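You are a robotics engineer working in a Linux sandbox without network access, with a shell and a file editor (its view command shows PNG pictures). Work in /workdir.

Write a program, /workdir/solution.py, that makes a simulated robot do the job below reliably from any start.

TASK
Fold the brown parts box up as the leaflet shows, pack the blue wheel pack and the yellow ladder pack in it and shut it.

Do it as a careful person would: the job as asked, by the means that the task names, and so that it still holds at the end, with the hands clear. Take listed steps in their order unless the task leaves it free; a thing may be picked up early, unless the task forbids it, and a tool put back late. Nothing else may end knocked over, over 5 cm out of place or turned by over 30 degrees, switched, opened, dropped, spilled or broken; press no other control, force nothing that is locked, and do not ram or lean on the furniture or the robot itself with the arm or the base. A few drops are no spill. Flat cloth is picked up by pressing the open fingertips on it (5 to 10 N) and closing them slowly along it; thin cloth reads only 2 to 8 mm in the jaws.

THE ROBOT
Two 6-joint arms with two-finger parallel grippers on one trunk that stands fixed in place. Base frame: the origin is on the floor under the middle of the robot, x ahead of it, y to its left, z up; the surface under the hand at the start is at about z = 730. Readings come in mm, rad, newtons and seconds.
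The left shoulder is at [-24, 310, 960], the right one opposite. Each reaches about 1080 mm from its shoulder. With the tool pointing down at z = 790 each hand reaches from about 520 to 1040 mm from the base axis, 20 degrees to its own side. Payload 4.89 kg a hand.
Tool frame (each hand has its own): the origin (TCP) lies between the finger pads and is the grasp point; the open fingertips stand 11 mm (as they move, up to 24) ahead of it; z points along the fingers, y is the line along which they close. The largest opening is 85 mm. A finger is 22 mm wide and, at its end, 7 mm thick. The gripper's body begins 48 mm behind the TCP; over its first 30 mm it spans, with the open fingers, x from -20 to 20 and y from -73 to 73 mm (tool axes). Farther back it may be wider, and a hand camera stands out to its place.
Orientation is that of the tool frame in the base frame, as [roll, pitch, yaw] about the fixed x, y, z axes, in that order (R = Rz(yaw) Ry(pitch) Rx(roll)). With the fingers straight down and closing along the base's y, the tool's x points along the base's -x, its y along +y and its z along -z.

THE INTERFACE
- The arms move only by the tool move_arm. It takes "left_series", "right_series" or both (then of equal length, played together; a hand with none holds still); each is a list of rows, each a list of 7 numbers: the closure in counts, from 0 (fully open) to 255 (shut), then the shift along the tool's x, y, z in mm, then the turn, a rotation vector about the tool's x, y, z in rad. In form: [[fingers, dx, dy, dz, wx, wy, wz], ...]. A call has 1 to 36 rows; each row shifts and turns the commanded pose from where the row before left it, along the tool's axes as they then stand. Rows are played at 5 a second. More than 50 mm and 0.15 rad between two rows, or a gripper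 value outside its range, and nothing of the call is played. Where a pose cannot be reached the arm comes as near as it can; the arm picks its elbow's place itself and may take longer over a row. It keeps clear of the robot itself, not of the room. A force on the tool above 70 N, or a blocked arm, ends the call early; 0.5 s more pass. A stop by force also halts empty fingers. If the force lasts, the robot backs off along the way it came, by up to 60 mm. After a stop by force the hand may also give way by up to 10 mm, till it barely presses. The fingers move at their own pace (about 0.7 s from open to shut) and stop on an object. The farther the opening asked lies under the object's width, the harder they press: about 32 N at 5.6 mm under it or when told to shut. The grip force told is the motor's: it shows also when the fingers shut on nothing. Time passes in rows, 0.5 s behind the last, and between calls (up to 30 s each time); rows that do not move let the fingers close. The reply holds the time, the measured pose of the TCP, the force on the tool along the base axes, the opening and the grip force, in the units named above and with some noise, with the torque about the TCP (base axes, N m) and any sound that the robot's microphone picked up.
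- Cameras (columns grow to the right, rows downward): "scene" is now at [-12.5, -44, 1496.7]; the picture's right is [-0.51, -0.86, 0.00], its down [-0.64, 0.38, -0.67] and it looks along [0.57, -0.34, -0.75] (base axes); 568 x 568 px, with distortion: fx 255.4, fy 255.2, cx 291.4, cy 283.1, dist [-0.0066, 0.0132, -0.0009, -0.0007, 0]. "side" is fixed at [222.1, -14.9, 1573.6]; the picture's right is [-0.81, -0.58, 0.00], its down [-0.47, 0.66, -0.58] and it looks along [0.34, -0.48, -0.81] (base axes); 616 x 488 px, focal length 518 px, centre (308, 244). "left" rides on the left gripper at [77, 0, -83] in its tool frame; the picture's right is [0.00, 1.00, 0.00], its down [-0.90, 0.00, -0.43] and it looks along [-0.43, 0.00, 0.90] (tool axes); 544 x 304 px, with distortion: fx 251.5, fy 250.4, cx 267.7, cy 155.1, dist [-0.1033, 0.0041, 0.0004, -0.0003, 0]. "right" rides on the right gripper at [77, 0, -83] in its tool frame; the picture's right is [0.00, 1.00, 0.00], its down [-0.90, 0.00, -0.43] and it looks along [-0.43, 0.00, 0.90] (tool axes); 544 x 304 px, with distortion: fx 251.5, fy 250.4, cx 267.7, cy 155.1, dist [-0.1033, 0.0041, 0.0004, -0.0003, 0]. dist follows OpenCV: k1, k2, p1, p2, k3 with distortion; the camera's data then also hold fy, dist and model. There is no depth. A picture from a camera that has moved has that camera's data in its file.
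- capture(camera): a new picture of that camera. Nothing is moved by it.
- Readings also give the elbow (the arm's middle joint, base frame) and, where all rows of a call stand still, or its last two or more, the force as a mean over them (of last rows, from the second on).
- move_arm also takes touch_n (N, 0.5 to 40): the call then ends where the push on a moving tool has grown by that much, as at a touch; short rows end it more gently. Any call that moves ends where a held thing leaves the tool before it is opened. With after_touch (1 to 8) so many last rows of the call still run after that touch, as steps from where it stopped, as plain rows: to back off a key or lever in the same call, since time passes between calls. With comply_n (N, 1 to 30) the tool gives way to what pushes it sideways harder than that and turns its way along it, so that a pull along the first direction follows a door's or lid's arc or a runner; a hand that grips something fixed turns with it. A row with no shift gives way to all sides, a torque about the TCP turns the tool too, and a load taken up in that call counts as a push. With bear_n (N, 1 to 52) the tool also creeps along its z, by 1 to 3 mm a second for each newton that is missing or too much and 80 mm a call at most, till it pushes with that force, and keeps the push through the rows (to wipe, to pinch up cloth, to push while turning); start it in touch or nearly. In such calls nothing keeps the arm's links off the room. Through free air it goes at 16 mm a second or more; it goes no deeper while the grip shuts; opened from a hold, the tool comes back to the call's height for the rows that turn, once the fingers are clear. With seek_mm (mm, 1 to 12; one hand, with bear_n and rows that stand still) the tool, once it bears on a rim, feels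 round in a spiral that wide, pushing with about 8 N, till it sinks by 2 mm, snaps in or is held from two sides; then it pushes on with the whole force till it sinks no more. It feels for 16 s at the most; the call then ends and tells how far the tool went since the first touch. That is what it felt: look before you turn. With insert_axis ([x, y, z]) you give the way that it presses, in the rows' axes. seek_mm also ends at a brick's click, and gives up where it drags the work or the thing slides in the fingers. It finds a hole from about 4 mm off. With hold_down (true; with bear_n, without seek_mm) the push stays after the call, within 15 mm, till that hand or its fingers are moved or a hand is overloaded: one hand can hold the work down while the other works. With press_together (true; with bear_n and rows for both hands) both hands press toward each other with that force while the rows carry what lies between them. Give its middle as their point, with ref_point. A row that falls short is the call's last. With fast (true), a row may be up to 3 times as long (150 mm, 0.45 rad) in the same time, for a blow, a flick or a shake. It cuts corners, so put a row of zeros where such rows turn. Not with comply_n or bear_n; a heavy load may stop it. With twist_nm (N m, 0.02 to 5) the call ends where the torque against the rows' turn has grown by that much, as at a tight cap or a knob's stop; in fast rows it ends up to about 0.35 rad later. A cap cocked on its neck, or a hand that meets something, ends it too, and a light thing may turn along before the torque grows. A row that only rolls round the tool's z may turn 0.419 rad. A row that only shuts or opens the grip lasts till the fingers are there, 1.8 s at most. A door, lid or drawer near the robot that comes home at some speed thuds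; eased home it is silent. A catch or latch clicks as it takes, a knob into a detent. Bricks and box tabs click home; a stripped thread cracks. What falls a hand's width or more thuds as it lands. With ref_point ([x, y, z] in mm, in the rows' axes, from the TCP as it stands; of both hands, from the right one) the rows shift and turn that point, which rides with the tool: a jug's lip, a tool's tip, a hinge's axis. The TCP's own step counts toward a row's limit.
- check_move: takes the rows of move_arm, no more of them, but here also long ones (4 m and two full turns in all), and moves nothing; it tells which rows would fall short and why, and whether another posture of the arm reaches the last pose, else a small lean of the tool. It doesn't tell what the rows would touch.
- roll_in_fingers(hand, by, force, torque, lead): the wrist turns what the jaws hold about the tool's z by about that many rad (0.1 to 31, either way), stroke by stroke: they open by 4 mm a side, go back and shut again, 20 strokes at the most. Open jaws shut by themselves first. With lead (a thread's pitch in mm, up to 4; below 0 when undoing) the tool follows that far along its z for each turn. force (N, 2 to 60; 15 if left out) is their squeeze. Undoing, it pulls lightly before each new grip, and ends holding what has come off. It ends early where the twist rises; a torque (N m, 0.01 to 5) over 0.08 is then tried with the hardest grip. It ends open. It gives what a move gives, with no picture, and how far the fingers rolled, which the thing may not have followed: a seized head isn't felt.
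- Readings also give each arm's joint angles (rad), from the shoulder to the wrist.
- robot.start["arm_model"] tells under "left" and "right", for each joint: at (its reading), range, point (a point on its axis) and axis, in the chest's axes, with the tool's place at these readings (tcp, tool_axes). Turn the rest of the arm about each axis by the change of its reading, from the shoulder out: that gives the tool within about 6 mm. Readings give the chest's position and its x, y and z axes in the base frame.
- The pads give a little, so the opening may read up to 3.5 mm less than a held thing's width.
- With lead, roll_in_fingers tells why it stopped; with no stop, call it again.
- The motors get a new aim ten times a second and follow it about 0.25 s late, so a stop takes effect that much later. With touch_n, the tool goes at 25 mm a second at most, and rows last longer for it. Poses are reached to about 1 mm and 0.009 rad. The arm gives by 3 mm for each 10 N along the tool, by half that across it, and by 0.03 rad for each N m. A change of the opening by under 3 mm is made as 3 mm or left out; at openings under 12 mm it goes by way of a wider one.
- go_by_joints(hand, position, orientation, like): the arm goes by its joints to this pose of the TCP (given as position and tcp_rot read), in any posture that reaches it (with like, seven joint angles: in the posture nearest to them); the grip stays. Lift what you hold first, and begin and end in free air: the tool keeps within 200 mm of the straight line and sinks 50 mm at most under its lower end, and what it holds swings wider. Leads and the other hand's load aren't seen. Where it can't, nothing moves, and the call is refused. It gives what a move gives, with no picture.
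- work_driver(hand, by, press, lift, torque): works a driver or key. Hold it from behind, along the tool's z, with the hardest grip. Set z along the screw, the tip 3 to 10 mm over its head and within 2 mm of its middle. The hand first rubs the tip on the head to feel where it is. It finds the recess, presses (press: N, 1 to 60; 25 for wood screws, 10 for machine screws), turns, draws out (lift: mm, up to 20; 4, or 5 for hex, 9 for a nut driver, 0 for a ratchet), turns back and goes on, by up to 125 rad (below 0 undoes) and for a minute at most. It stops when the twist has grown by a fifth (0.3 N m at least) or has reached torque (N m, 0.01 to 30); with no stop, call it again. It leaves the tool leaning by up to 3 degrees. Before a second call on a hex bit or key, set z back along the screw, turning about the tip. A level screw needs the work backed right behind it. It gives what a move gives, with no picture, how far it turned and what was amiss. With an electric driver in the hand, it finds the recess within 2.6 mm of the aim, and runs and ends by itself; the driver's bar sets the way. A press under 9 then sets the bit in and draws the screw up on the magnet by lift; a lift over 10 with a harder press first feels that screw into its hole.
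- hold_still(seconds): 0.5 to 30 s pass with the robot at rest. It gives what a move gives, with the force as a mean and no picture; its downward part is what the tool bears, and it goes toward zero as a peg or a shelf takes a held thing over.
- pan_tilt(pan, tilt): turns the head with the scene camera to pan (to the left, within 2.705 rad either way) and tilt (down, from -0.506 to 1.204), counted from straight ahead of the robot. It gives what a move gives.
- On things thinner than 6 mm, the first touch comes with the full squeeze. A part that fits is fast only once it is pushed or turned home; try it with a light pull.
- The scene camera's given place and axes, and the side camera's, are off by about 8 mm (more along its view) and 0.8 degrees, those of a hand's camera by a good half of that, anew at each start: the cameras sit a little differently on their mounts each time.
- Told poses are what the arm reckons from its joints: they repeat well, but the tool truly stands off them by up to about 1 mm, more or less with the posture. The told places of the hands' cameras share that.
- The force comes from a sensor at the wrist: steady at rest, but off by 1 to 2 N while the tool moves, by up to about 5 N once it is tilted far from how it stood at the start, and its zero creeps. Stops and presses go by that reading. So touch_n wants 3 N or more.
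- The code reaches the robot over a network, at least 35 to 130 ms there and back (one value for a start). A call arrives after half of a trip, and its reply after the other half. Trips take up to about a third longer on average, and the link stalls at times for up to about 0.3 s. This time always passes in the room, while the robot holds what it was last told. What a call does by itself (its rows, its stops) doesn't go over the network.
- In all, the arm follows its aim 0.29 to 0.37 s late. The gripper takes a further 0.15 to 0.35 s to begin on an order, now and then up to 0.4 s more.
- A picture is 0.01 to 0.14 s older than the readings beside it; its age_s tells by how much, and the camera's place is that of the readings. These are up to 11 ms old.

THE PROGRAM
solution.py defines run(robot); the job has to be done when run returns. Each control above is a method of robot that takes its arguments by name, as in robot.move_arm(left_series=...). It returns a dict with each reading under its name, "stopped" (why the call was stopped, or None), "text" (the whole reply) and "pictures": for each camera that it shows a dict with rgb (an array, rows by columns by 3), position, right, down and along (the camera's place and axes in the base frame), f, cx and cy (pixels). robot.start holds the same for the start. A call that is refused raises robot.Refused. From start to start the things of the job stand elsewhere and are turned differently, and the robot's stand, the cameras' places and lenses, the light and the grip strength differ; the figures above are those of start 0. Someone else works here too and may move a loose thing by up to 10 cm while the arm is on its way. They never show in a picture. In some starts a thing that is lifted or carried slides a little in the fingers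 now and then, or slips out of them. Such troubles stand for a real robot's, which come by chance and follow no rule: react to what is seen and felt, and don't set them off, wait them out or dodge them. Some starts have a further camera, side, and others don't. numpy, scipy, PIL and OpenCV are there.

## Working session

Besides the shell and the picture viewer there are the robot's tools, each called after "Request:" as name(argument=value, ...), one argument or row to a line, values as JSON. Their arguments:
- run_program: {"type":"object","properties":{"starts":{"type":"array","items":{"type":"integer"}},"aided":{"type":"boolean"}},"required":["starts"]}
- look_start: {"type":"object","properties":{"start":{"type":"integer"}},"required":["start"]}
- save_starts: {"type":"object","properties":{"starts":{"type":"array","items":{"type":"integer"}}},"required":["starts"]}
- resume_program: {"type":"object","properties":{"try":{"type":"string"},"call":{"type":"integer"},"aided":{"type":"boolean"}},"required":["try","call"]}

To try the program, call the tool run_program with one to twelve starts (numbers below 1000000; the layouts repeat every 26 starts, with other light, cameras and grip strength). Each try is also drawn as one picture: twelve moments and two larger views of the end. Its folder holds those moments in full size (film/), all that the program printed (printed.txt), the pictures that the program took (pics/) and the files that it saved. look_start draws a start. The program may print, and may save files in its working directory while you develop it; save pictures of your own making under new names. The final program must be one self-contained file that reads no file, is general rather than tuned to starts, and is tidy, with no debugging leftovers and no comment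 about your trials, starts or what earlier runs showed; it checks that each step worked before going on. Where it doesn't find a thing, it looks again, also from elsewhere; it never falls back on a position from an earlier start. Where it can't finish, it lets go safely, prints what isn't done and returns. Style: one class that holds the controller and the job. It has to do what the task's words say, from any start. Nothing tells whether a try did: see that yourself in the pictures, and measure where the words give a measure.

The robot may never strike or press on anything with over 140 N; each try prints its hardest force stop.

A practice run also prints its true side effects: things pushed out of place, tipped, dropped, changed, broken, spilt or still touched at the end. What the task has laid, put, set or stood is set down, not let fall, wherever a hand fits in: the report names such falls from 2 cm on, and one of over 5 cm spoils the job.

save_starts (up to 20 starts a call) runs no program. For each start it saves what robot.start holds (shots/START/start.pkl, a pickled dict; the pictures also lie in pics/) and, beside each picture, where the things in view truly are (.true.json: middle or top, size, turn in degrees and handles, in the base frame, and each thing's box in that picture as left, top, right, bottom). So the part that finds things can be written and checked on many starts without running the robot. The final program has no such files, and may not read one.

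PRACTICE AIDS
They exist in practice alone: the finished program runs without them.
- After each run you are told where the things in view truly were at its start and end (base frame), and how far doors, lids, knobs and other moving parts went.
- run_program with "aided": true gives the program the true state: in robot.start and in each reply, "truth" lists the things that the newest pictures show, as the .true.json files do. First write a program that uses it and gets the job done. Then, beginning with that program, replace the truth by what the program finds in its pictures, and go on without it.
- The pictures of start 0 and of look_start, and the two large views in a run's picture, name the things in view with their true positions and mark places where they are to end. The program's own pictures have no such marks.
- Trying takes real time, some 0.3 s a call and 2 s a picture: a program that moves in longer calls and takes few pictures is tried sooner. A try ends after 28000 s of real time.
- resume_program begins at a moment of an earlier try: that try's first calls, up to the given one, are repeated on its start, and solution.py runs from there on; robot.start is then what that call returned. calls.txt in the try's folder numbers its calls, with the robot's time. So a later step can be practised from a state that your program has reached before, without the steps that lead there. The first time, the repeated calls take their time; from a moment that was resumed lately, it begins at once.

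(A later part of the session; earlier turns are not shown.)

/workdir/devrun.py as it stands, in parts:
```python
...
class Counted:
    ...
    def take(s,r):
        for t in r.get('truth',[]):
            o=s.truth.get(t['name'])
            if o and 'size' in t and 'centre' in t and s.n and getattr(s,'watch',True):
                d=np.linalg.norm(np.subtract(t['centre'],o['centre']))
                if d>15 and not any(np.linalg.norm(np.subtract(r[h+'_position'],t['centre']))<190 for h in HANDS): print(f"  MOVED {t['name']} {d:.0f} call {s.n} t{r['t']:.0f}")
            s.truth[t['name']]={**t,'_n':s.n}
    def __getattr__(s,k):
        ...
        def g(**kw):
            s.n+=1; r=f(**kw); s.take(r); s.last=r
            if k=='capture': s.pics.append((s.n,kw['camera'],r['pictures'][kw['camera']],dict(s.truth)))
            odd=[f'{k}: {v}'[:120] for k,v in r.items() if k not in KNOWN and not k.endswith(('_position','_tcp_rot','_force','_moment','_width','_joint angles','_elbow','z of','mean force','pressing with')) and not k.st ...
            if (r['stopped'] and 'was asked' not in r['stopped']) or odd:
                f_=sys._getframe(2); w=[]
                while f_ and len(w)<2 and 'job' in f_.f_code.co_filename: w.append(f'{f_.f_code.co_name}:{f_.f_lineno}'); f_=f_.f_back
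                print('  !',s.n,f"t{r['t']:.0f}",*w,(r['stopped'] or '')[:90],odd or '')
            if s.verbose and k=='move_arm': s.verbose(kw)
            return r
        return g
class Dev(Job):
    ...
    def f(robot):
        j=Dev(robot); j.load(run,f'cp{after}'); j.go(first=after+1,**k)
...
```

Request:
run_program(
  starts=[9],
  aided=true,
)

```text
start 9: the program crashed; ended at 5 s after 3 calls; force stops 0; side effects: none; picture: runs/035_start9/film.png
truly, at the start (base frame, mm): brown parts box middle [703.0, 110.0, 731.0], turned -96.0 degrees; blue wheel pack middle [961.0, -131.0, 747.0], turned -23.0 degrees; brown parts box inside top [705.0, 110.0, 733.0], turned -96.0 degrees; yellow ladder pack middle [927.0, -214.0, 747.0], turned -23.0 degrees; brown parts box left front ear middle [629.0, 222.0, 731.0], turned to -0.0 degrees (shut 90.0, open 0.0); brown parts box left side middle [714.0, 213.0, 731.0], turned to 0.0 degrees (shut 90.0, open 0.0); brown parts box left back ear middle [796.0, 204.0, 731.0], turned to 0.0 degrees (shut 90.0, open 0.0); brown parts box front wall middle [620.0, 119.0, 731.0], turned to -0.0 degrees (shut 90.0, open 0.0); brown parts box wall top middle [596.0, 122.0, 731.0], turned to -0.0 degrees (shut 90.0, open 0.0); brown parts box inner wall middle [571.0, 124.0, 731.0], turned to 0.0 degrees (shut 90.0, open 0.0); spares project board middle [944.0, -172.0, 734.0], turned -23.0 degrees; brown parts box right side middle [693.0, 8.0, 731.0], turned to 0.0 degrees (shut 90.0, open 0.0); brown parts box right back ear middle [775.0, 0.0, 731.0], turned to 0.0 degrees (shut 90.0, open 0.0); brown parts box back wall middle [786.0, 102.0, 731.0], turned to -0.0 degrees (shut 90.0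, open 0.0); brown parts box left lid wing middle [876.0, 186.0, 731.0], turned to 0.0 degrees (shut 90.0, open 0.0); brown parts box right front ear middle [608.0, 17.0, 731.0], turned to -0.0 degrees (shut 90.0, open 0.0)
truly, at the end (base frame, mm): brown parts box middle [703.0, 110.0, 731.0], turned -96.0 degrees; blue wheel pack middle [961.0, -131.0, 747.0], turned -23.0 degrees; brown parts box inside top [705.0, 110.0, 733.0], turned -96.0 degrees; yellow ladder pack middle [927.0, -214.0, 747.0], turned -23.0 degrees; brown parts box back wall middle [786.0, 102.0, 731.0], turned to -0.0 degrees (shut 90.0, open 0.0); brown parts box left side middle [714.0, 213.0, 731.0], turned to 0.0 degrees (shut 90.0, open 0.0); brown parts box front wall middle [620.0, 119.0, 731.0], turned to -0.0 degrees (shut 90.0, open 0.0); brown parts box left back ear middle [796.0, 204.0, 731.0], turned to 0.0 degrees (shut 90.0, open 0.0); brown parts box wall top middle [596.0, 122.0, 731.0], turned to -0.0 degrees (shut 90.0, open 0.0); brown parts box right side middle [693.0, 8.0, 731.0], turned to 0.0 degrees (shut 90.0, open 0.0); brown parts box left front ear middle [629.0, 222.0, 731.0], turned to -0.0 degrees (shut 90.0, open 0.0); brown parts box right back ear middle [775.0, 0.0, 731.0], turned to 0.0 degrees (shut 90.0, open 0.0); brown parts box inner wall middle [571.0, 124.0, 731.0], turned to 0.0 degrees (shut 90.0, open 0.0); brown parts box right front ear middle [608.0, 17.0, 731.0], turned to -0.0 degrees (shut 90.0, open 0.0); brown parts box lid middle [864.0, 94.0, 731.0], turned to -0.0 degrees (shut 90.0, open 0.0); brown parts box left lid wing middle [876.0, 186.0, 731.0], turned to 0.0 degrees (shut 90.0, open 0.0)
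truly, parts that move: brown parts box left front ear turns from 90 (shut) to 0 (open) degrees: -0 at the start, -0 to -0 on the way, -0 at the end; brown parts box left side turns from 90 (shut) to 0 (open) degrees: 0 at the start, 0 to 0 on the way, 0 at the end; brown parts box left back ear turns from 90 (shut) to 0 (open) degrees: 0 at the start, 0 to 0 on the way, 0 at the end; brown parts box front wall turns from 90 (shut) to 0 (open) degrees: -0 at the start, -0 to -0 on the way, -0 at the end; brown parts box wall top turns from 90 (shut) to 0 (open) degrees: -0 at the start, -0 to -0 on the way, -0 at the end; brown parts box inner wall turns from 90 (shut) to 0 (open) degrees: 0 at the start, 0 to 0 on the way, 0 at the end; brown parts box right side turns from 90 (shut) to 0 (open) degrees: 0 at the start, 0 to 0 on the way, 0 at the end; brown parts box right back ear turns from 90 (shut) to 0 (open) degrees: 0 at the start, 0 to 0 on the way, 0 at the end
LFE=-0 LS=0 LBE=0 FW=-0 WT=-0 IW=0 RS=0 RBE=0 BW=-0 LW=0 RFE=-0 LID=-0
Traceback (most recent call last):
  File "/workdir/devrun.py", line 76, in <lambda>
    def start(**k): return lambda robot: Dev(robot).go(**k)
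                                         ~~~~~~~~~~~~~^^^^^
  File "/workdir/devrun.py", line 71, in go
    step(); s.save(f'cp{i}'); s.log(f'== {i}',name)
    ~~~~^^
  File "/workdir/devrun.py", line 48, in survey
    super().survey(); s.log('work place',*[round(s.work_place[k]) for k in('x','y','yaw')])
    ~~~~~~~~~~~~~~^^
  File "/workdir/job.py", line 549, in survey
    self.see_blank(hand)
    ~~~~~~~~~~~~~~^^^^^^
  File "/workdir/devrun.py", line 46, in see_blank
    super().see_blank(hand); s.log('blank',hand[0],f"{s.box['x']:.0f} {s.box['y']:.0f} {s.box['yaw']:.0f}",s.boxerr(),f"seen {s.box['seen']} clash {s.box['clash']:.3f}")
    ~~~~~~~~~~~~~~~~~^^^^^^
  File "/workdir/job.py", line 567, in see_blank
    view = self.peer(hand, self.world((0, 45, 0)), 430)
  File "/workdir/job.py", line 495, in peer
    return self.view(hand)
           ~~~~~~~~~^^^^^^
  File "/workdir/job.py", line 487, in view
    self.state = {**self.state, **self.robot.capture(camera=camera)}
                                  ~~~~~~~~~~~~~~~~~~^^^^^^^^^^^^^^^
  File "/workdir/devrun.py", line 28, in g
    print('  !',s.n,f"t{r['t']:.0f}",*w,(r['stopped'] or '')[:90],odd or '')
                        ~^^^^^
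KeyError: 't'
```

```bash
cd /workdir; python3 - <<'E'
s=open('devrun.py').read()
s=s.replace("s.n+=1; r=f(**kw); s.take(r); s.last=r\n","s.n+=1; r0=f(**kw); r=s.last={**s.last,**r0} if k=='capture' else r0; s.take(r)\n")
s=s.replace("if (r['stopped'] and 'was asked' not in r['stopped']) or odd:","if k=='capture' and s.n<5: print(list(r0))\n            if k!='capture' and ((r['stopped'] and 'was asked' not in r['stopped']) or odd):")
s=s.replace("            return r\n        return g","            return r0\n        return g")
open('devrun.py','w').write(s)
E
```

```text
(no output)
```

Request:
run_program(
  starts=[9],
  aided=true,
)

```text
start 9: the program ran to its end; ended at 245 s after 100 calls; force stops 0; side effects: none; picture: runs/036_start9/film.png
truly, at the start (base frame, mm): brown parts box middle [703.0, 110.0, 731.0], turned -96.0 degrees; blue wheel pack middle [961.0, -131.0, 747.0], turned -23.0 degrees; brown parts box inside top [705.0, 110.0, 733.0], turned -96.0 degrees; yellow ladder pack middle [927.0, -214.0, 747.0], turned -23.0 degrees; brown parts box left front ear middle [629.0, 222.0, 731.0], turned to -0.0 degrees (shut 90.0, open 0.0); brown parts box left side middle [714.0, 213.0, 731.0], turned to 0.0 degrees (shut 90.0, open 0.0); brown parts box left back ear middle [796.0, 204.0, 731.0], turned to 0.0 degrees (shut 90.0, open 0.0); brown parts box front wall middle [620.0, 119.0, 731.0], turned to -0.0 degrees (shut 90.0, open 0.0); brown parts box wall top middle [596.0, 122.0, 731.0], turned to -0.0 degrees (shut 90.0, open 0.0); brown parts box inner wall middle [571.0, 124.0, 731.0], turned to 0.0 degrees (shut 90.0, open 0.0); spares project board middle [944.0, -172.0, 734.0], turned -23.0 degrees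; brown parts box right side middle [693.0, 8.0, 731.0], turned to 0.0 degrees (shut 90.0, open 0.0); brown parts box right back ear middle [775.0, 0.0, 731.0], turned to 0.0 degrees (shut 90.0, open 0.0); brown parts box back wall middle [786.0, 102.0, 731.0], turned to -0.0 degrees (shut 90.0, open 0.0); brown parts box left lid wing middle [876.0, 186.0, 731.0], turned to 0.0 degrees (shut 90.0, open 0.0); brown parts box right front ear middle [608.0, 17.0, 731.0], turned to -0.0 degrees (shut 90.0, open 0.0)
truly, at the end (base frame, mm): brown parts box middle [578.0, 215.0, 731.0], turned -93.0 degrees; blue wheel pack middle [961.0, -131.0, 747.0], turned -23.0 degrees; brown parts box inside top [579.0, 215.0, 733.0], turned -93.0 degrees; yellow ladder pack middle [927.0, -214.0, 747.0], turned -23.0 degrees; brown parts box left back ear middle [660.0, 309.0, 752.0], turned to -38.5 degrees (shut 90.0, open 0.0); brown parts box left side middle [582.0, 298.0, 753.0], turned to 86.1 degrees (shut 90.0, open 0.0); brown parts box back wall middle [661.0, 210.0, 731.0], turned to 0.0 degrees (shut 90.0, open 0.0); brown parts box left front ear middle [517.0, 276.0, 755.0], turned to 76.8 degrees (shut 90.0, open 0.0); brown parts box inner wall middle [447.0, 223.0, 747.0], turned to 1.3 degrees (shut 90.0, open 0.0); brown parts box left lid wing middle [747.0, 298.0, 732.0], turned to 0.1 degrees (shut 90.0, open 0.0); brown parts box lid middle [739.0, 206.0, 732.0], turned to 0.0 degrees (shut 90.0, open 0.0); brown parts box wall top middle [471.0, 222.0, 741.0], turned to 1.3 degrees (shut 90.0, open 0.0); brown parts box right side middle [573.0, 131.0, 753.0], turned to 83.1 degrees (shut 90.0, open 0.0); brown parts box front wall middle [495.0, 220.0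, 736.0], turned to 12.0 degrees (shut 90.0, open 0.0); brown parts box right back ear middle [649.0, 112.0, 751.0], turned to -38.1 degrees (shut 90.0, open 0.0); brown parts box right front ear middle [508.0, 161.0, 756.0], turned to 72.9 degrees (shut 90.0, open 0.0)
truly, parts that move: brown parts box left front ear turns from 90 (shut) to 0 (open) degrees: -0 at the start, -78.5 to 143.3 on the way, 76.8 at the end; brown parts box left side turns from 90 (shut) to 0 (open) degrees: 0 at the start, 0 to 160.9 on the way, 86.1 at the end; brown parts box left back ear turns from 90 (shut) to 0 (open) degrees: 0 at the start, -78.4 to 0.6 on the way, -38.5 at the end; brown parts box front wall turns from 90 (shut) to 0 (open) degrees: -0 at the start, -0 to 39.4 on the way, 12 at the end; brown parts box wall top turns from 90 (shut) to 0 (open) degrees: -0 at the start, -0 to 3.5 on the way, 1.3 at the end; brown parts box inner wall turns from 90 (shut) to 0 (open) degrees: 0 at the start, 0 to 1.6 on the way, 1.3 at the end; brown parts box right side turns from 90 (shut) to 0 (open) degrees: 0 at the start, 0 to 160.7 on the way, 83.1 at the end; brown parts box right back ear turns from 90 (shut) to 0 (open) degrees: 0 at the start, -78 to 0.6 on the way, -38.1 at the end
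['stopped', 'text', 'taken', 'truth', 'pictures']
3 t5 blank l 701 113 264 err(-2.8,-2.5,0.5,0.4) seen 708 clash 0.000
['stopped', 'text', 'taken', 'truth', 'pictures']
6 t5 work place 570 220 -90
6 t5 == 0 find the blank
14 t23 blank l 571 216 267 err(-2.1,-2.6,0.5,0.0) seen 711 clash 0.000
14 t23 == 1 lay the blank within reach
32 t58 calib err(-0.1,-0.5,0.1,-0.5) [-2.6 -1.1  3.5 -0.4  0.1  0.5] [-0.6  3.6  8.5  0.2 -0.   0. ]
32 t58 == 2 measure the blank
47 t98 look err(-0.5,-0.9,0.1,-0.5) seen 1946 clash 0.004 LS=89/87 LFE=-41/-39 LBE=-39/-39
47 t98 == 3 fold the left side up
62 t141 look err(-0.7,-0.8,0.1,-0.4) seen 2104 clash 0.005 RS=90/88 RFE=-42/-39 RBE=-39/-39
62 t141 == 4 fold the right side up
73 t173 look err(-0.1,-1.5,0.1,-0.4) seen 1995 clash 0.005 RFE=74/73 RS=86/83
73 t173 == 5 fold the right front ear in
84 t205 look err(-0.4,-1.4,0.1,-0.3) seen 1856 clash 0.005 LFE=70/69 LS=89/83
84 t205 == 6 fold the left front ear in
94 t229 look err(-0.5,-0.7,-0.9,-0.5) seen 1798 clash 0.006 FW=13/12
94 t229 == 7 crease the front wall
  ! 97 t239 travel:454 fold:798  ['right hand out of reach, approached as far as the arm can: row 9 (row 9: the arm would meet the other arm; short by 11.0']
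Interrupted: the right hand can't reach
  ! 100 t245 draw_back:694 until:683  ['right hand out of reach, approached as far as the arm can: row 3 (row 3: the arm would meet the other arm; short by 8.0 ']
STOPPED the right hand can't reach
LFE=77 LS=86 LBE=-38 FW=12 WT=1 IW=1 RS=83 RBE=-38 BW=0 LW=0 RFE=73 LID=0 RW=0 FL=0
```

View /workdir/runs/036_start9/film.png

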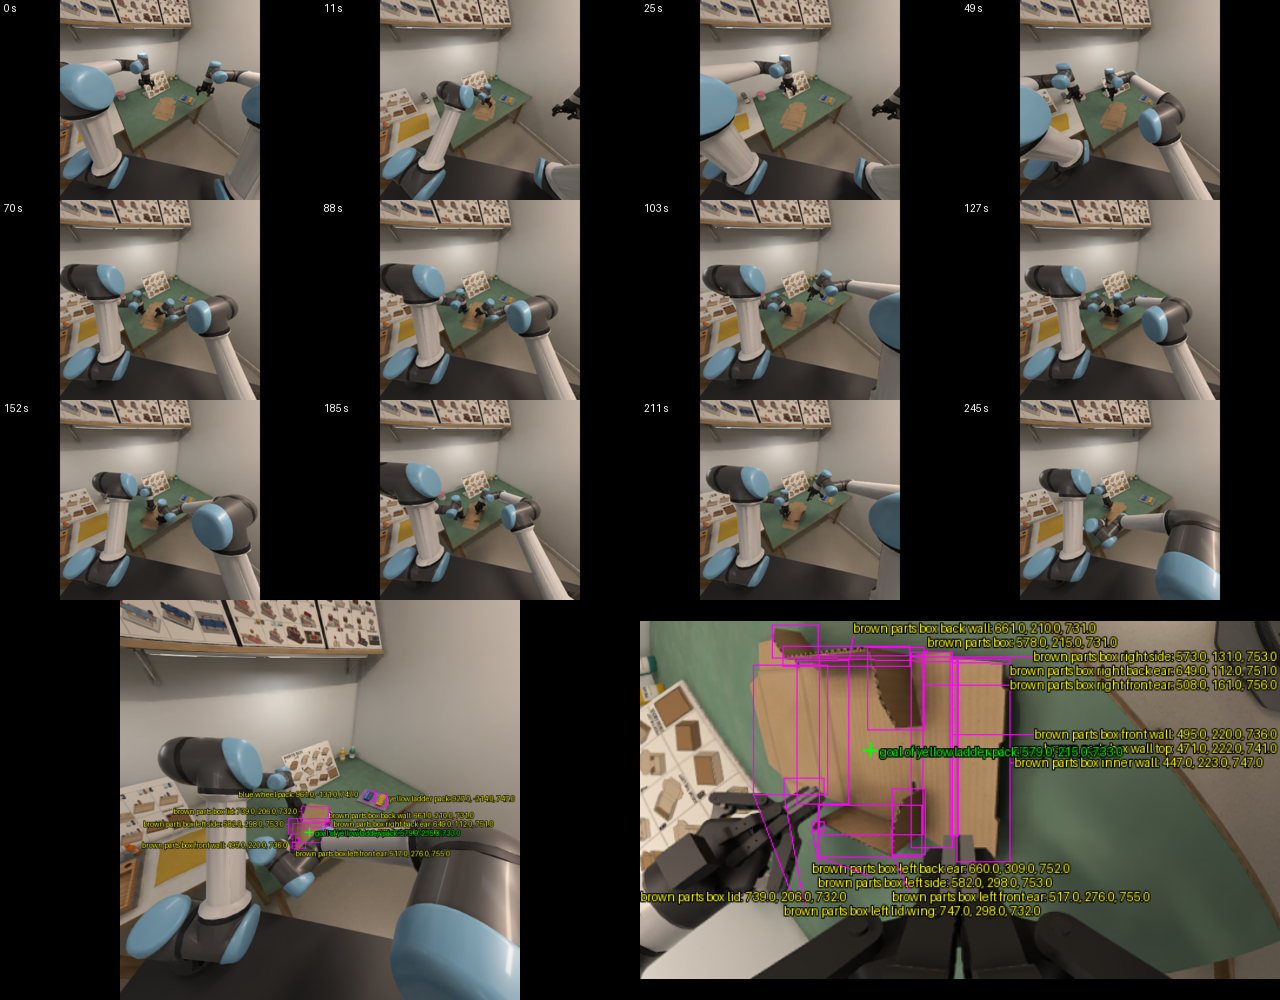

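```bash
cd /workdir; cat steps.py; cat runs/023*/printed.txt | head -70
```

```text
from harness import *
class J(Dev,Core):
    def find_edge(s,hand,hinge,out,length,cam=None):
        o=heading(out); hinge=vec(*hinge,0)
        if cam is None: cam=270 if abs(o[0])>.5 else 90-90*SIDE[hand]
        at=(0,-7*np.sign(heading(cam-90)@o))
        P=lambda d,z,opening=0:s.pose(hinge+o*d+Z*z,cam,at=(0,at[1]*(1+opening/14)),opening=opening)
        s.travel(hand,P(length+8,6))
        s.touch(hand,-10*Z)
        s.touch(hand,rot(Z,s.yaw)@o*-18,9,1)
        p,r=s.aim[hand]; d=s.local(p+r@vec(*at,tip_depth(0)))-hinge
        print('edge %.1f %.1f'%(d@o-length,d[2]))
        hinge=hinge+o*(d@o-length+1)+Z*d[2]
        def arc(a,r): a=np.radians(a); return P(r*np.cos(a)+1.5*np.sin(a),r*np.sin(a))
        return P,arc
    def side(s,hand):
        k=SIDE[hand]
        s.hold(other(hand),-k*20,0,90+90*k,30,40)
        P,arc=s.find_edge(hand,(81.5*k,0),90-90*k,43.5)
        s.play({hand:[arc(a,36) for a in range(0,61,5)]},step=4)
        s.play({hand:[arc(a,33) for a in range(70,141,10)]},step=6,rest=2)
        for x,z in ((57,17),(55,9),(55,6),(55,3)):
            s.play({hand:s.pose((x*k,0,z),270)},step=3,rest=2)
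            if z<9: s.say(f'{z}',hand)
        s.play({hand:[arc(a,33) for a in range(140,59,-20)]},step=10,rest=2); s.say('rel')
    def ear(s,hand,end):
        k=SIDE[hand]; hinge=vec(81.5*k,58.3*end,5); r=36
        def P(a): return s.pose(hinge+r*heading(90*end+k*end*a),270)
        s.travel(hand,P(-72),over=70)
        s.play({hand:[P(a) for a in np.linspace(-66,122,24)]},step=6,rest=2); s.say('max',hand)
        s.play({hand:[P(a) for a in np.linspace(110,45,7)]},step=8,rest=2)
        s.play({hand:s.here(hand,60*Z)})
    def slide(s,hand,goal,yaw):
        spot=vec(0,40,3); turn=wrap(yaw-s.yaw); o0,y0=s.world(spot),s.yaw; o1=vec(*goal,TABLE_Z)+rot(Z,yaw)@spot
        laps=int(np.ceil(abs(turn)*3.0/(2*np.pi*25))); n=max(16*laps,int(np.linalg.norm(o1-o0)/10)+1)
        def P(t,cam,z):
            p=o0+t*(o1-o0)+25*(heading(360*laps*t)-X)+Z*z; r=rot(Z,y0+turn*t+cam+180)@DOWN
            return p-r[:,2]*11,r,85
        cam=min(range(0,360,15),key=lambda c:max(abs(wrist_roll(hand,*P(t,c,0)[:2])) for t in np.linspace(0,1,20)))
        s.travel(hand,P(0,cam,8)); s.touch(hand,-12*Z)
        s.play({hand:P(0,cam,-6)},step=2,rest=2); s.say('press',hand)
        s.play({hand:[P(t,cam,-6) for t in np.arange(1,n+1)/n]},rest=2)
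        s.origin,s.yaw=vec(*goal,TABLE_Z),yaw; s.say('slid',hand)
        s.play({hand:s.here(hand,12*Z)},step=3)
    def turned(s,pose,point,axis,deg):
        r=rot(rot(Z,s.yaw)@axis,deg); c=s.world(point)
        return c+r@(pose[0]-c),r@pose[1],pose[2]
    def pitch(s,hand,end,deg,side=71):
        k=SIDE[hand]
        def G(opening,up=0):
            g=s.pose((81.5*k,35*end,11+up),270,opening=0)
            g=s.turned((g[0],g[1],opening),(81.5*k,35*end,25),X,15*end)
            return s.turned(g,(81.5*k,0,1.5),Y,k*(90-side))
        s.travel(hand,G(30,45)); s.play({hand:G(30)},step=15); s.play({hand:G(0)},rest=5)
        T=lambda a:s.turned(G(0),(0,61.5*end,1.5),X,-end*a)
        for a in np.linspace(0,deg,4)[1:]:
            s.play({hand:[T(b) for b in np.linspace(a-deg/3,a,5)]},rest=2); pass
        s.snap('side','scene')
        s.play({hand:[T(b) for b in np.linspace(deg,0,10)]},rest=2)
        s.play({hand:G(30)},rest=3); s.play({hand:G(30,45)}); s.say('off')
    def top(s,hand,upto=125):
        k=SIDE[hand]
        C=lambda y,z:s.pose((0,y,z),270,35,270,at=(-9,0))
        s.travel(hand,C(-165,16)); s.play({hand:C(-128,15)},step=8,rest=2); s.say('under',hand)
        s.hold(other(hand),-k*4,-86,90+20*k,35,40,z=12); s.say('held',hand,other(hand),only='FW WT IW')
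        for a in (55,80,105,upto):
            s.play({hand:C(-107-30*np.cos(np.radians(a)),4+30*np.sin(np.radians(a)))},step=5,rest=2); s.say(f'{a}',hand,only='FW WT IW')
        s.snap('side')
        s.play({hand:[C(-107,34),C(-150,30)]},step=10,rest=2); s.say('off',only='FW WT IW')
        s.hold(other(hand),-k*35,35,90+50*k,30); s.say('moved')
    def front(s,hand):
        k=SIDE[hand]; cam=90-90*k
        C=lambda y,z:s.pose((0,y,z),270,35,270,at=(-9,0))
        s.play({hand:[C(-130,14),C(-100,14)]},step=6,rest=2); s.say('under',hand)
        for a in (45,70,88):
            s.play({hand:C(-63-35*np.cos(np.radians(a)),1.5+35*np.sin(np.radians(a)))},step=5,rest=2); s.say(f'{a}',hand)
        s.play({hand:[C(-85,30),C(-130,30)]},step=10,rest=2); s.say('off'); s.save('up')
    def roll(s,hand):
        k=SIDE[hand]; cam=90-90*k
        def V(n,f):
            n,f=vec(0,*n),vec(0,*f); d=f-n
            return s.pose((n+f)/2,cam,np.degrees(np.arctan2(d[2],d[1])),270,opening=np.linalg.norm(d))
        s.travel(hand,V((-125,45),(-72,105)))
        for n,f in (((-95,25),(-45,88)),((-78,28),(-36,80)),((-68,28),(-36,64)),((-66,25),(-32,54)),((-65,22),(-30,46)),((-64,20),(-31,36)),((-63,17),(-34,26)),((-63,15),(-41,19)),((-63,15),(-49,15))):
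            s.play({hand:V(n,f)},step=4,turn=.06,rest=3); s.say(f'{n}{f}',hand,only='LS RS LFE RFE FW WT IW')
            if f[1] in (64,46,26): s.snap(hand)
        s.play({hand:s.pose((0,-58,15),cam)},step=4,rest=5); s.say('shut',hand); s.snap(hand)
        s.play({hand:s.pose((0,-58,15),cam,opening=30)},rest=4); s.play({hand:s.here(hand,60*Z)}); s.say('rel')
    def on_inner(s,hand,fw,wt,iw,lean,x=0,r=27,deeper=0):
        d=lambda a:vec(0,-np.cos(np.radians(a)),np.sin(np.radians(a)))
        a=fw+wt+iw; n=d(a-90)
        p=vec(x,-61.5,1.5)+43.1*d(fw)+6.8*d(fw+wt)+(1.5-deeper)*n+r*d(a)
        delta=180-a-lean; side=7*np.sign(delta)
        p=p+side*d(a)-side*d(180-lean)
        return s.pose(p,90-90*SIDE[hand],lean,270)
    def roll(s,hand):
        k=SIDE[hand]; show='LS RS LFE RFE FW WT IW'
        s.hold(other(hand),-k*35,35,90+50*k,30)
        s.travel(hand,s.pose((0,-175,8),90-90*k,35,270))
        s.play({hand:[s.pose((0,-140,14),90-90*k,35,270)]+[s.on_inner(hand,a,3,3,35) for a in range(40,71,10)]},step=6,rest=2); s.say('70',hand,only=show)
        for q in ((85,5,5,30),(92,15,12,30),(92,35,12,25),(92,55,12,15),(92,70,12,10),(90,85,12,0)):
            s.play({hand:s.on_inner(hand,*q)},step=4,turn=.06,rest=2); s.say(f'{q}',hand,only=show)
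        s.snap(hand); s.save('level')
    def tuck(s,hand):
        k=SIDE[hand]; show='LS RS LFE RFE FW WT IW'; o=other(hand)
        s.play({hand:s.on_inner(hand,91,80,20,-10,r=36)},step=3,turn=.06,rest=2); s.say('out',hand,only=show)
        s.play({o:s.here(o,rot(Z,s.yaw)@vec(-8*k,8,15))},step=3)
        B=lambda y,z=40:s.pose((0,y,z),270,45,270,at=(-9,0))
        s.travel(o,s.pose((-220*k,-20,100),270,30,90+90*k),over=60); s.travel(o,s.pose((-160*k,-150,70),270,40,270),over=60); s.travel(o,B(-90),over=40)
        s.play({o:B(-61)},step=4,rest=2); s.say('backed',hand,o,only=show)
        for q in ((91,88,45,-20),(91,89,60,-28),(91,86,72,-30),(91,84,85,-30),(91,84,95,-30)):
            s.play({hand:s.on_inner(hand,*q,r=36)},step=4,turn=.06,rest=2); s.say(f'{q}',hand,o,only=show)
        for d in (3,6,9):
            s.play({hand:s.on_inner(hand,91,84,95,-30,r=36,deeper=d),o:B(-61+d)},step=2,rest=3); s.say('home',hand,o,only=show)
        s.snap(hand)
        s.play({hand:s.on_inner(hand,90,90,90,-30,deeper=-15),o:B(-80)},step=3,rest=3); s.say('rel',only=show)
    def flap(s,hand,hinge,out,length,upto=172):
        P,arc=s.find_edge(hand,hinge,out,length); r=length-7.5
        s.play({hand:[arc(a,r) for a in range(0,61,5)]},step=4)
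        s.play({hand:[arc(a,r-2) for a in range(70,141,10)]},step=6,rest=2); s.say('140',hand,only='LW RW FL')
        for z in (10,7,5,3):
            s.play({hand:P(-r+3+7,z)},step=3,rest=2); s.say(f'{z}',hand,only='LW RW FL')
        s.play({hand:[arc(a,r-2) for a in range(140,59,-20)]},step=10,rest=2); s.say('rel',only='LW RW FL')
    def both(s): s.park('left'); s.park('right'); s.snap('side','scene'); s.true_frame()
    def flap(s,hand,hinge,out,length,low=3):
        P,arc=s.find_edge(hand,hinge,out,length); r=length-7.5
        def L(g,deg):
            if out==90: return g
            c=s.local(g[0]+g[1]@vec(0,0,tip_depth(0))); g=s.turned(g,c,heading(out+90),deg); return g[0]+Z*7*np.sin(np.radians(deg)),g[1],g[2]
        s.play({hand:[arc(a,r) for a in range(0,61,5)]},step=4)
        s.play({hand:[L(arc(a,r-2),(a-60)/8) for a in range(70,141,10)]},step=6,rest=2)
        for z in (10,low):
            s.play({hand:L(P(-r+3+7,z),10)},step=3,rest=2)
        s.say('low',hand,only='LW RW FL BW LID')
        s.play({hand:[L(arc(a,r-2),10) for a in range(140,59,-20)]},step=10,rest=2); s.say('rel',only='LW RW FL BW LID')
    def back(s,hand,deg=85):
        k=SIDE[hand]; show='BW LID LBE RBE LS'
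        s.hold(other(hand),-k*20,150,90+90*k,30,30)
        def G(opening,up=0):
            g=s.pose((81.5*k,15,12+up),270,40,270); return g[0],g[1],opening
        s.travel(hand,G(30,55)); s.play({hand:G(30)},step=15); s.play({hand:G(0)},rest=5)
        T=lambda a,o=0:s.turned(G(o),(0,61.5,1.5),X,-a)
        for a in np.linspace(0,deg,4)[1:]:
            s.play({hand:[T(b) for b in np.linspace(a-deg/3,a,5)]},rest=2); s.say(f'{a:.0f}',hand,only=show)
        s.snap('side')
        s.play({hand:[T(b) for b in np.linspace(deg,0,12)]},rest=2); s.say('flat',hand,only=show)
        s.play({hand:[T(b) for b in (7,15)]},rest=2); s.say('15',hand,only=show)
        s.play({hand:T(15,30)},rest=4); s.play({hand:s.here(hand,60*Z)}); s.say('off',only=show)
    def grip_side(s,hand,tilt,opening,up=0):
        g=s.pose((81.5*SIDE[hand],15,12),270,40,270); g=s.turned((g[0],g[1],opening),(0,61.5,1.5),X,-tilt)
        return g[0]+Z*up,g[1],opening
    def back(s,hand,deg=90):
        k=SIDE[hand]; show='BW LID LBE RBE LS'; T=lambda *a:s.grip_side(hand,*a)
        s.hold(other(hand),-k*20,150,90+90*k,30,30)
        s.travel(hand,T(0,30)); s.play({hand:T(0,0)},rest=5)
        s.play({hand:[T(b,0) for b in np.linspace(0,deg,16)]},rest=2); s.say('up',hand,only=show)
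        s.play({hand:[T(b,0) for b in np.linspace(deg,44,8)]},rest=2); s.say('44',hand,only=show)
        s.play({hand:T(44,30)},rest=4); s.play({hand:T(44,30,90)}); s.say('off',only=show)
    def right_up(s,hand):
        k=SIDE[hand]; show='BW LID LBE RBE LS'; T=lambda *a:s.grip_side(hand,*a)
        s.travel(hand,T(44,30),over=140); s.play({hand:T(44,0)},rest=5)
        s.play({other(hand):s.here(other(hand),10*Z)},step=3); s.park(other(hand))
        s.play({hand:[T(b,0) for b in np.linspace(44,-6,12)]},rest=2); s.say('level',hand,only=show)
        s.play({hand:T(-6,30)},rest=4); s.play({hand:T(-6,30,70)}); s.say('off',only=show)
    def shut(s,hand):
        k=SIDE[hand]; o=other(hand); show='BW LID LW RW FL LS RS LBE RBE FW'
        d=lambda a:vec(0,np.cos(np.radians(a)),np.sin(np.radians(a)))
        def P(bw,lid,x=60,off=10,r=75):
            p=vec(k*x,61.5,1.5)+43.4*d(bw)+r*d(bw+lid)+off*d(bw+lid-90)
            return s.pose(p,270,50,90-70*k)
        s.hold(o,-k*25,-59,290 if k<0 else 250,25,12,camera=90+90*k,z=48); s.say('held',o,only=show)
        s.travel(hand,P(40,0,125,30),over=130); s.play({hand:P(40,0,60,30)},step=15)
        for q in ((60,0),(88,5),(90,30),(90,45),(90,60),(90,68),(90,74),(90,80)):
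            s.play({hand:P(*q)},step=5,rest=2); s.say(f'{q}',hand,only=show)
            if q[1] in (45,74,80): s.snap('side')
        s.save('ajar')
        s.play({o:s.here(o,rot(Z,s.yaw)@vec(0,-20,8))},step=3); s.say('away',only=show)
        for q in ((90,85),(90,90),(90,93),(90,96)):
            s.play({hand:P(*q)},step=2,rest=2); s.say(f'{q}',hand,only=show)
        s.snap('side')
        s.play({hand:P(90,96,60,50)},step=3,rest=4); s.say('rel',only=show)
    def shut(s,hand):
        k=SIDE[hand]; o=other(hand); show='BW LID LW RW FL LS RS'
        d=lambda a:vec(0,np.cos(np.radians(a)),np.sin(np.radians(a)))
        top=vec(0,61.5,1.5)
        def P(bw,lid,clear=0):
            a=bw+lid; h=top+43.4*d(bw)
            p=h+114*d(a)+vec(0,10,-np.interp(a,(30,90),(18,28))) if a<=90 else h+86*d(a)+1.5*d(a-90)+vec(0,7,4)
            return s.pose(p+vec(k*12,0,0)+clear*d(max(a,90)-90),90-90*k,20,90-90*k)
        def G(y,z): return s.pose((-k*30,y-5.4,z-4.5),90+90*k,40,270-15*k)
        s.hold(o,-k*12,-64,270-15*k,25,35,camera=270,z=52); s.say('held',o,only=show)
        s.travel(hand,P(30,0,25),over=150)
        for Q in (((30,0),(45,0),(60,0)),((75,0),(90,0)),((90,10),(90,20)),((90,30),(90,40)),((90,50),)):
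            s.play({hand:[P(*q) for q in Q]},step=6,rest=2); s.say(f'{Q[-1]}',hand,only=show)
        s.snap('side'); s.save('half')
        s.play({o:s.here(o,8*Z)},step=3); s.play({o:s.here(o,rot(Z,s.yaw)@vec(0,-50,0))}); s.travel(o,G(-85,62),over=30); s.say('free',hand,only=show)
        s.play({hand:P(90,66)},step=4,rest=2); s.say('66',hand,only=show)
        s.play({o:G(-43,64)},step=3,rest=2); s.say('in',hand,o,only=show); s.snap('side')
        s.play({hand:P(90,74),o:G(-46,59)},step=2,rest=2); s.say('74',hand,o,only=show)
        s.play({hand:P(90,80),o:G(-50,58)},step=2,rest=2); s.say('80',hand,o,only=show); s.snap('side')
        s.play({o:G(-85,62)},step=5); s.say('away',only=show); s.save('ajar')
        for q in ((90,86),(90,90),(90,94),(90,98)):
            s.play({hand:P(*q)},step=2,rest=2); s.say(f'{q}',hand,only=show)
        s.play({hand:P(90,90,40)},step=3,rest=4); s.say('rel',only=show)
    def lip(s,hand,upto):
        P,arc=s.find_edge(hand,(-30,217.6),90,35.4)
        s.play({hand:[arc(a,28) for a in range(0,61,5)]},step=4)
        s.play({hand:[arc(a,26) for a in np.linspace(70,upto,6)]},step=6,rest=2); s.say('max',only='FL')
        s.play({hand:[arc(a,26) for a in np.linspace(upto,40,4)]},step=10,rest=2); s.say('rel',only='FL')
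    def shut(s,hand):
        k=SIDE[hand]; o=other(hand); show='BW LID LW RW FL LS RS'
        d=lambda a:vec(0,np.cos(np.radians(a)),np.sin(np.radians(a)))
        top=vec(0,61.5,1.5)
        def P(bw,lid,r=86,clear=0):
            a=bw+lid; h=top+43.4*d(bw)
            p=h+114*d(a)+vec(0,10,-np.interp(a,(30,90),(18,28))) if a<=90 else h+r*d(a)+1.5*d(a-90)+vec(0,7,4)
            return s.pose(p+vec(k*12,0,0)+clear*d(max(a,90)-90),90-90*k,20,90-90*k)
        def G(lid,fl,clear=0,r=20):
            p=top+43.4*d(90)+112.7*d(90+lid)+r*d(90+lid+fl)+(1.5+clear)*d(lid+fl); p[2]=max(p[2],54)
            return s.pose(p+vec(-k*20,0,0),270,28,270,at=(-11,0))
        s.travel(o,s.pose((-k*15,-58,58),270,50,270,at=(11,0)))
        s.touch(o,-20*Z); s.play({o:s.here(o)},rest=8,bear_n=25,hold_down=True,insert_axis=list(s.aim[o][1].T@-Z)); s.say('held',o,only=show)
        s.travel(hand,P(30,0,clear=25),over=150)
        for Q in (((30,0),(45,0),(60,0),(75,0),(90,0)),((90,10),(90,20),(90,30),(90,40,80),(90,50,60)),((90,60,45),)):
            s.play({hand:[P(*q) for q in Q]},step=6,rest=2); s.say(f'{Q[-1]}',hand,only=show)
        s.snap('side'); s.save('half')
        s.play({o:s.here(o,10*Z+rot(Z,s.yaw)@vec(0,-8,0))},step=3); s.play({o:s.here(o,s.aim[o][1][:,2]*-45)}); s.say('free',hand,only=show)
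        s.play({o:[G(64,60,35),G(64,60,8)],hand:P(90,64,45)},step=8,rest=2)
        s.play({o:[G(64,f) for f in (60,75,90,100,110)]},step=3,rest=2); s.say('in',hand,o,only=show); s.snap('side')
        for lid,fl in ((70,110),(75,108),(81,100)):
            s.play({hand:P(90,lid+2,45),o:G(lid,fl)},step=2,rest=2); s.say(f'{lid}',hand,o,only=show)
        s.snap('side')
        s.play({o:s.here(o,rot(Z,s.yaw)@vec(0,-35,8))},step=4); s.say('away',only=show); s.save('ajar')
        for q in ((90,90,50),(90,93,70),(90,95,95)):
            s.play({hand:P(*q)},step=3,rest=2); s.say(f'{q}',hand,only=show)
        s.play({hand:P(90,90,95,40)},step=3,rest=4); s.say('rel',only=show)
    def shut(s,hand):
        k=SIDE[hand]; o=other(hand); show='BW LID LW RW FL LS RS'
        d=lambda a:vec(0,np.cos(np.radians(a)),np.sin(np.radians(a)))
        top=vec(0,61.5,1.5)
        def P(bw,lid,r=86,clear=0):
            a=bw+lid; h=top+43.4*d(bw)
            p=h+114*d(a)+vec(0,10,-np.interp(a,(30,90),(18,28))) if a<=90 else h+r*d(a)+1.5*d(a-90)+vec(0,6,2)
            return s.pose(p+clear*d(max(a,90)-90),90-90*k,20,90-90*k)
        B=lambda y,z,lean=45:s.pose((0,y,z),270,lean,270,at=(-11,0))
        def G(lid,fl,clear=0,r=23):
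            p=top+43.4*d(90)+112.7*d(90+lid)+r*d(90+lid+fl)+(1.5+clear)*d(lid+fl)
            return B(p[1],max(p[2],55),28)
        s.travel(o,s.pose((0,-61,56),270,45,270,at=(11,0)))
        s.touch(o,-20*Z); s.play({o:s.here(o)},rest=8,bear_n=25,hold_down=True,insert_axis=list(s.aim[o][1].T@-Z)); s.say('held',o,only=show)
        s.travel(hand,P(30,0,clear=25),over=150)
        for Q in (((30,0),(45,0),(60,0),(75,0),(90,0)),((90,10),(90,20),(90,30),(90,40,80),(90,50,65))):
            s.play({hand:[P(*q) for q in Q]},step=6,rest=2); s.say(f'{Q[-1]}',hand,only=show)
        s.play({o:[B(-47,64),B(-60,60),B(-65,48),B(-62,38)]},step=4,rest=2); s.say('backed',hand,o,only=show)
        s.play({hand:[P(90,60,55),P(90,70,50)]},step=4,rest=2); s.say('70',hand,o,only=show)
        s.snap('side'); s.save('half')
        s.play({o:[B(-100,38),B(-100,85,35),G(70,55,12)]},step=10,rest=2); s.say('free',hand,only=show)
        for fs in ((55,70,85),(95,105),(112,)):
            s.play({o:[G(70,f) for f in fs]},step=3,rest=2); s.say(f'in {fs}',hand,o,only=show)
        s.snap('side')
        for lid,fl in ((76,110),(82,100)):
            s.play({hand:P(90,lid+2,50),o:G(lid,fl)},step=2,rest=2); s.say(f'{lid}',hand,o,only=show)
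        s.snap('side')
        s.play({o:s.here(o,rot(Z,s.yaw)@vec(0,-35,8))},step=4); s.say('away',only=show); s.save('ajar')
        for q in ((90,90,55),(90,92,75),(90,94,100)):
            s.play({hand:P(*q)},step=3,rest=2); s.say(f'{q}',hand,only=show)
        s.play({hand:P(90,90,100,12)},step=2,rest=4); s.say('rel',only=show)
    def finish(s,hand):
        k=SIDE[hand]; o=other(hand); show='BW LID LW RW FL LS RS'
        d=lambda a:vec(0,np.cos(np.radians(a)),np.sin(np.radians(a)))
        top=vec(0,61.5,44.9)
        def V(lid,w,lean,r=50):
            p=top+r*d(90+lid)+1.5*d(lid)
            return s.pose(p+w/2*d(-lean),90-90*k,lean,90,opening=w)
        def W(lid,w=57,r=50,back=63):
            p=top+r*d(90+lid)+1.5*d(lid); return V(lid,w,np.degrees(np.arccos((back-p[1])/w)),r)
        B=lambda y,z,lean=45:s.pose((0,y,z),270,lean,270,at=(-11,0))
        def G(lid,fl,clear=0,r=23):
            p=top+112.7*d(90+lid)+r*d(90+lid+fl)+(1.5+clear)*d(lid+fl)
            return B(p[1],max(p[2],55),28)
        s.play({hand:[V(70,0,10,46)]+[V(70,w,10,46) for w in (15,25,35,45,57)]},step=3,rest=2); s.say('open',hand,only=show)
        s.play({hand:[V(70,57,20,46),W(70)]},step=3,turn=.06,rest=2); s.say('caged',hand,only=show)
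        s.play({o:[B(-100,38),B(-100,85,35),G(70,55,12)]},step=10,rest=2); s.say('free',hand,only=show)
        for fs in ((55,70,85),(95,105),(112,)):
            s.play({o:[G(70,f) for f in fs]},step=3,rest=2); s.say(f'in {fs}',hand,o,only=show)
        s.snap('side')
        for lid,fl in ((76,110),(82,100)):
            s.play({hand:W(lid+2),o:G(lid,fl)},step=2,rest=2); s.say(f'{lid}',hand,o,only=show)
        s.snap('side')
        s.play({o:s.here(o,rot(Z,s.yaw)@vec(0,-35,8))},step=4); s.say('away',only=show); s.save('ajar')
        for q in (90,94,98):
            s.play({hand:W(q)},step=3,rest=2); s.say(f'{q}',hand,only=show)
        s.play({hand:s.here(hand,rot(Z,s.yaw)@vec(0,0,15))},step=2,rest=4); s.say('up',only=show)
        s.play({hand:s.here(hand,rot(Z,s.yaw)@vec(0,20,10))},step=2,rest=4); s.say('rel',only=show)
    def shut(s,hand):
        k=SIDE[hand]; o=other(hand); show='BW LID LW RW FL LS RS'
        d=lambda a:vec(0,np.cos(np.radians(a)),np.sin(np.radians(a)))
        top=vec(0,61.5,1.5)
        def P(bw,lid,r=86,clear=0):
            a=bw+lid; h=top+43.4*d(bw)
            p=h+114*d(a)+vec(0,10,-np.interp(a,(30,90),(18,28))) if a<=90 else h+r*d(a)+1.5*d(a-90)+vec(0,6,-1)
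            return s.pose(p+clear*d(max(a,90)-90),90-90*k)
        B=lambda y,z,lean=45:s.pose((0,y,z),270,lean,270,at=(-11,0))
        s.travel(o,s.pose((0,-61,56),270,45,270,at=(11,0)))
        s.touch(o,-20*Z); s.play({o:s.here(o)},rest=8,bear_n=25,hold_down=True,insert_axis=list(s.aim[o][1].T@-Z)); s.say('held',o,only=show); print(s.state['text'][-500:])
        s.travel(hand,P(30,0,clear=25),over=150)
        s.play({hand:[P(*q) for q in ((30,0),(45,0),(60,0),(75,0),(90,0),(90,10),(90,20),(90,30),(90,40,80),(90,50,65))]},step=6,rest=2); s.say('50',hand,only=show)
        s.play({o:s.here(o,13*Z)},step=3,rest=1); s.say('lift',o,only=show); s.aim[o]=s.measured(o)
        s.play({o:[B(-65,58),B(-65,48),B(-62,38)]},step=4,rest=2); s.say('backed',hand,o,only=show)
        s.play({hand:[P(90,60,55),P(90,70,50)]},step=4,rest=2); s.say('70',hand,o,only=show)
        s.save('half')
edge -2.2 -0.1
65 6 l:[-54.7   1.3  12.5] F[-4.2 -2.  16.8] w0 LS=160 LFE=-76 LBE=-76 box[2 2 1] 0 t0
67 3 l:[-54.5   1.4  12. ] F[-3.3 -3.7 23.2] w0 LS=161 LFE=-79 LBE=-78 box[2 2 1] 0 t0
70 rel LS=91 LFE=-40 LBE=-40 box[2 2 1] 0 t0
edge -1.1 -0.2
104 6 r:[55.7  2.6 12.6] F[ 7.4 -2.6 12.9] w0 LS=91 RS=160 LFE=-40 RFE=-74 LBE=-40 RBE=-74 box[-1  1  1] 0 t0
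105 3 r:[55.5  2.7 12.1] F[ 6.3 -3.8 17.9] w0 LS=91 RS=160 LFE=-40 RFE=-78 LBE=-40 RBE=-78 box[-1  1  1] 0 t0
108 rel LS=91 RS=91 LFE=-40 RFE=-39 LBE=-40 RBE=-39 box[0 2 1] 0 t0
== checkpoint sides call 51
131 max r:[ 50.5 -39.2   4.7] F[ 0.2 -1.   0. ] w0 LS=91 RS=87 LFE=-40 RFE=146 LBE=-40 RBE=-39 box[0 1 1] 0 t0
162 max l:[-50.1 -38.1   5.5] F[ 1.6 -0.9 -0.1] w0 LS=87 RS=84 LFE=144 RFE=76 LBE=-40 RBE=-39 box[-1  1  1] 0 t0
173 end LS=87 RS=84 LFE=75 RFE=76 LBE=-40 RBE=-39 box[-1  1  1] 0 t0
== checkpoint ears call 69
194 off LS=90 RS=82 LFE=82 RFE=75 LBE=-40 RBE=-39 FW=20 box[0 1 2] 0 t0
== checkpoint pitched call 80
211 70 r:[  0.3 -93.8  77.6] F[-0.1 -0.9 -1.5] w0 LS=82 RS=82 LFE=84 RFE=84 FW=66 WT=7 IW=6 box[0 0 1] 0 t0
215 (85, 5, 5, 30) r:[ -0.  -68.9  82.2] F[ 0.5 -0.9 -0.7] w0 LS=82 RS=82 LFE=88 RFE=88 FW=82 WT=7 IW=6 box[0 1 1] 0 t0
217 (92, 15, 12, 30) r:[ -0.4 -49.   77.9] F[-0.4 -2.4  0.7] w0 LS=82 RS=82 LFE=96 RFE=96 FW=91 WT=13 IW=11 box[0 1 1] 0 t0
219 (92, 35, 12, 25) r:[ -0.3 -37.6  71.2] F[-0.8 -2.7  1.6] w0 LS=82 RS=81 LFE=102 RFE=102 FW=92 WT=31 IW=13 box[0 1 1] 0 t0
221 (92, 55, 12, 15) r:[ -0.  -29.8  61.2] F[-0.7 -1.5  3.2] w0 LS=82 RS=82 LFE=101 RFE=100 FW=92 WT=51 IW=13 box[0 1 1] 0 t0
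223 (92, 70, 12, 10) r:[  0.  -27.1  54.1] F[ 1.1 -3.4  6.2] w0 LS=82 RS=82 LFE=100 RFE=100 FW=92 WT=55 IW=24 box[0 1 1] 0 t0
224 (90, 85, 12, 0) r:[ -0.1 -26.2  47.9] F[ 0.6 -0.9  8. ] w0 LS=83 RS=83 LFE=100 RFE=100 FW=91 WT=57 IW=34 box[0 1 1] 0 t0
== checkpoint level call 91
  ? gap 6 low 40 at 224.4 tuck run
226 free r:[  0.  -26.4  46.8] F[ 1.2 -1.8  7.6] w0 LS=84 RS=84 LFE=99 RFE=99 FW=91 WT=58 IW=35 box[0 1 1] 0 t0
  ? gap -5 low 36 at 235.7 tuck run
238 backed r:[ -0.2 -25.7  45.8] F[ 0.6 -0.4  4.6] w0 l:[ -0.  -68.9  26.2] F[ 2.1 -1.1  0.7] w0 LS=85 RS=85 LFE=99 RFE=99 FW=91 WT=62 IW=33 box[1 2 1] 0 t0
  ? gap -5 low 79 at 238.2 tuck run
240 (88, 87, 25, -10) r:[ -0.  -27.5  40.3] F[0.1 1.3 5. ] w0 l:[ -0.3 -69.   26.4] F[ 1.7 -1.7  0.9] w0 LS=87 RS=87 LFE=96 RFE=96 FW=91 WT=72 IW=34 box[1 2 1] 0 t0
  ? gap 8 low 62 at 240.0 tuck run
242 (89, 88, 45, -20) r:[  0.  -30.7  31.1] F[1.2 0.3 5.5] w0 l:[ -0.2 -68.9  26.4] F[ 1.7 -1.6  1. ] w0 LS=89 RS=89 LFE=94 RFE=94 FW=91 WT=91 IW=34 box[1 2 1] 0 t0
244 (90, 89, 60, -28) r:[  0.  -34.1  26.7] F[0.6 1.5 6.9] w0 l:[ -0.2 -69.2  26.4] F[ 2.1 -2.7  0.9] w0 LS=90 RS=90 LFE=91 RFE=91 FW=90 WT=98 IW=38 box[1 2 1] 0 t0
245 (90, 89, 75, -30) r:[  0.2 -38.   24.1] F[0.9 4.3 5. ] w0 l:[ -0.3 -69.9  26.4] F[ 2.  -4.9  0.8] w0 LS=90 RS=90 LFE=90 RFE=90 FW=90 WT=98 IW=49 box[0 1 1] 0 t0
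  ? gap 7 low 44 at 245.0 tuck run
247 (90, 90, 90, -30) r:[  0.4 -42.3  22.3] F[0.8 8.3 3.3] w0 l:[ -0.6 -71.1  26.1] F[ 2.2 -8.   1.1] w0 LS=90 RS=90 LFE=90 RFE=90 FW=90 WT=98 IW=58 box[0 0 1] 0 t0
  ? gap -3 low 36 at 246.6 tuck run
249 home r:[  1.1 -43.7  22.5] F[ 0.3 23.9 -0.6] w0 l:[  0.5 -71.8  26.3] F[  1.9 -25.6   4.4] w0 LS=90 RS=90 LFE=90 RFE=90 FW=88 WT=97 IW=61 box[1 0 1] 0 t0
  ? gap -3 low 36 at 248.7 tuck run
252 rel LS=90 RS=90 LFE=89 RFE=89 FW=87 WT=89 IW=46 box[ 0 -2  1] 0 t0
260 end LS=90 RS=90 LFE=87 RFE=87 LBE=-40 RBE=-39 FW=52 WT=56 IW=32 box[ 0 10  2] 0 t0
== checkpoint front call 108
```

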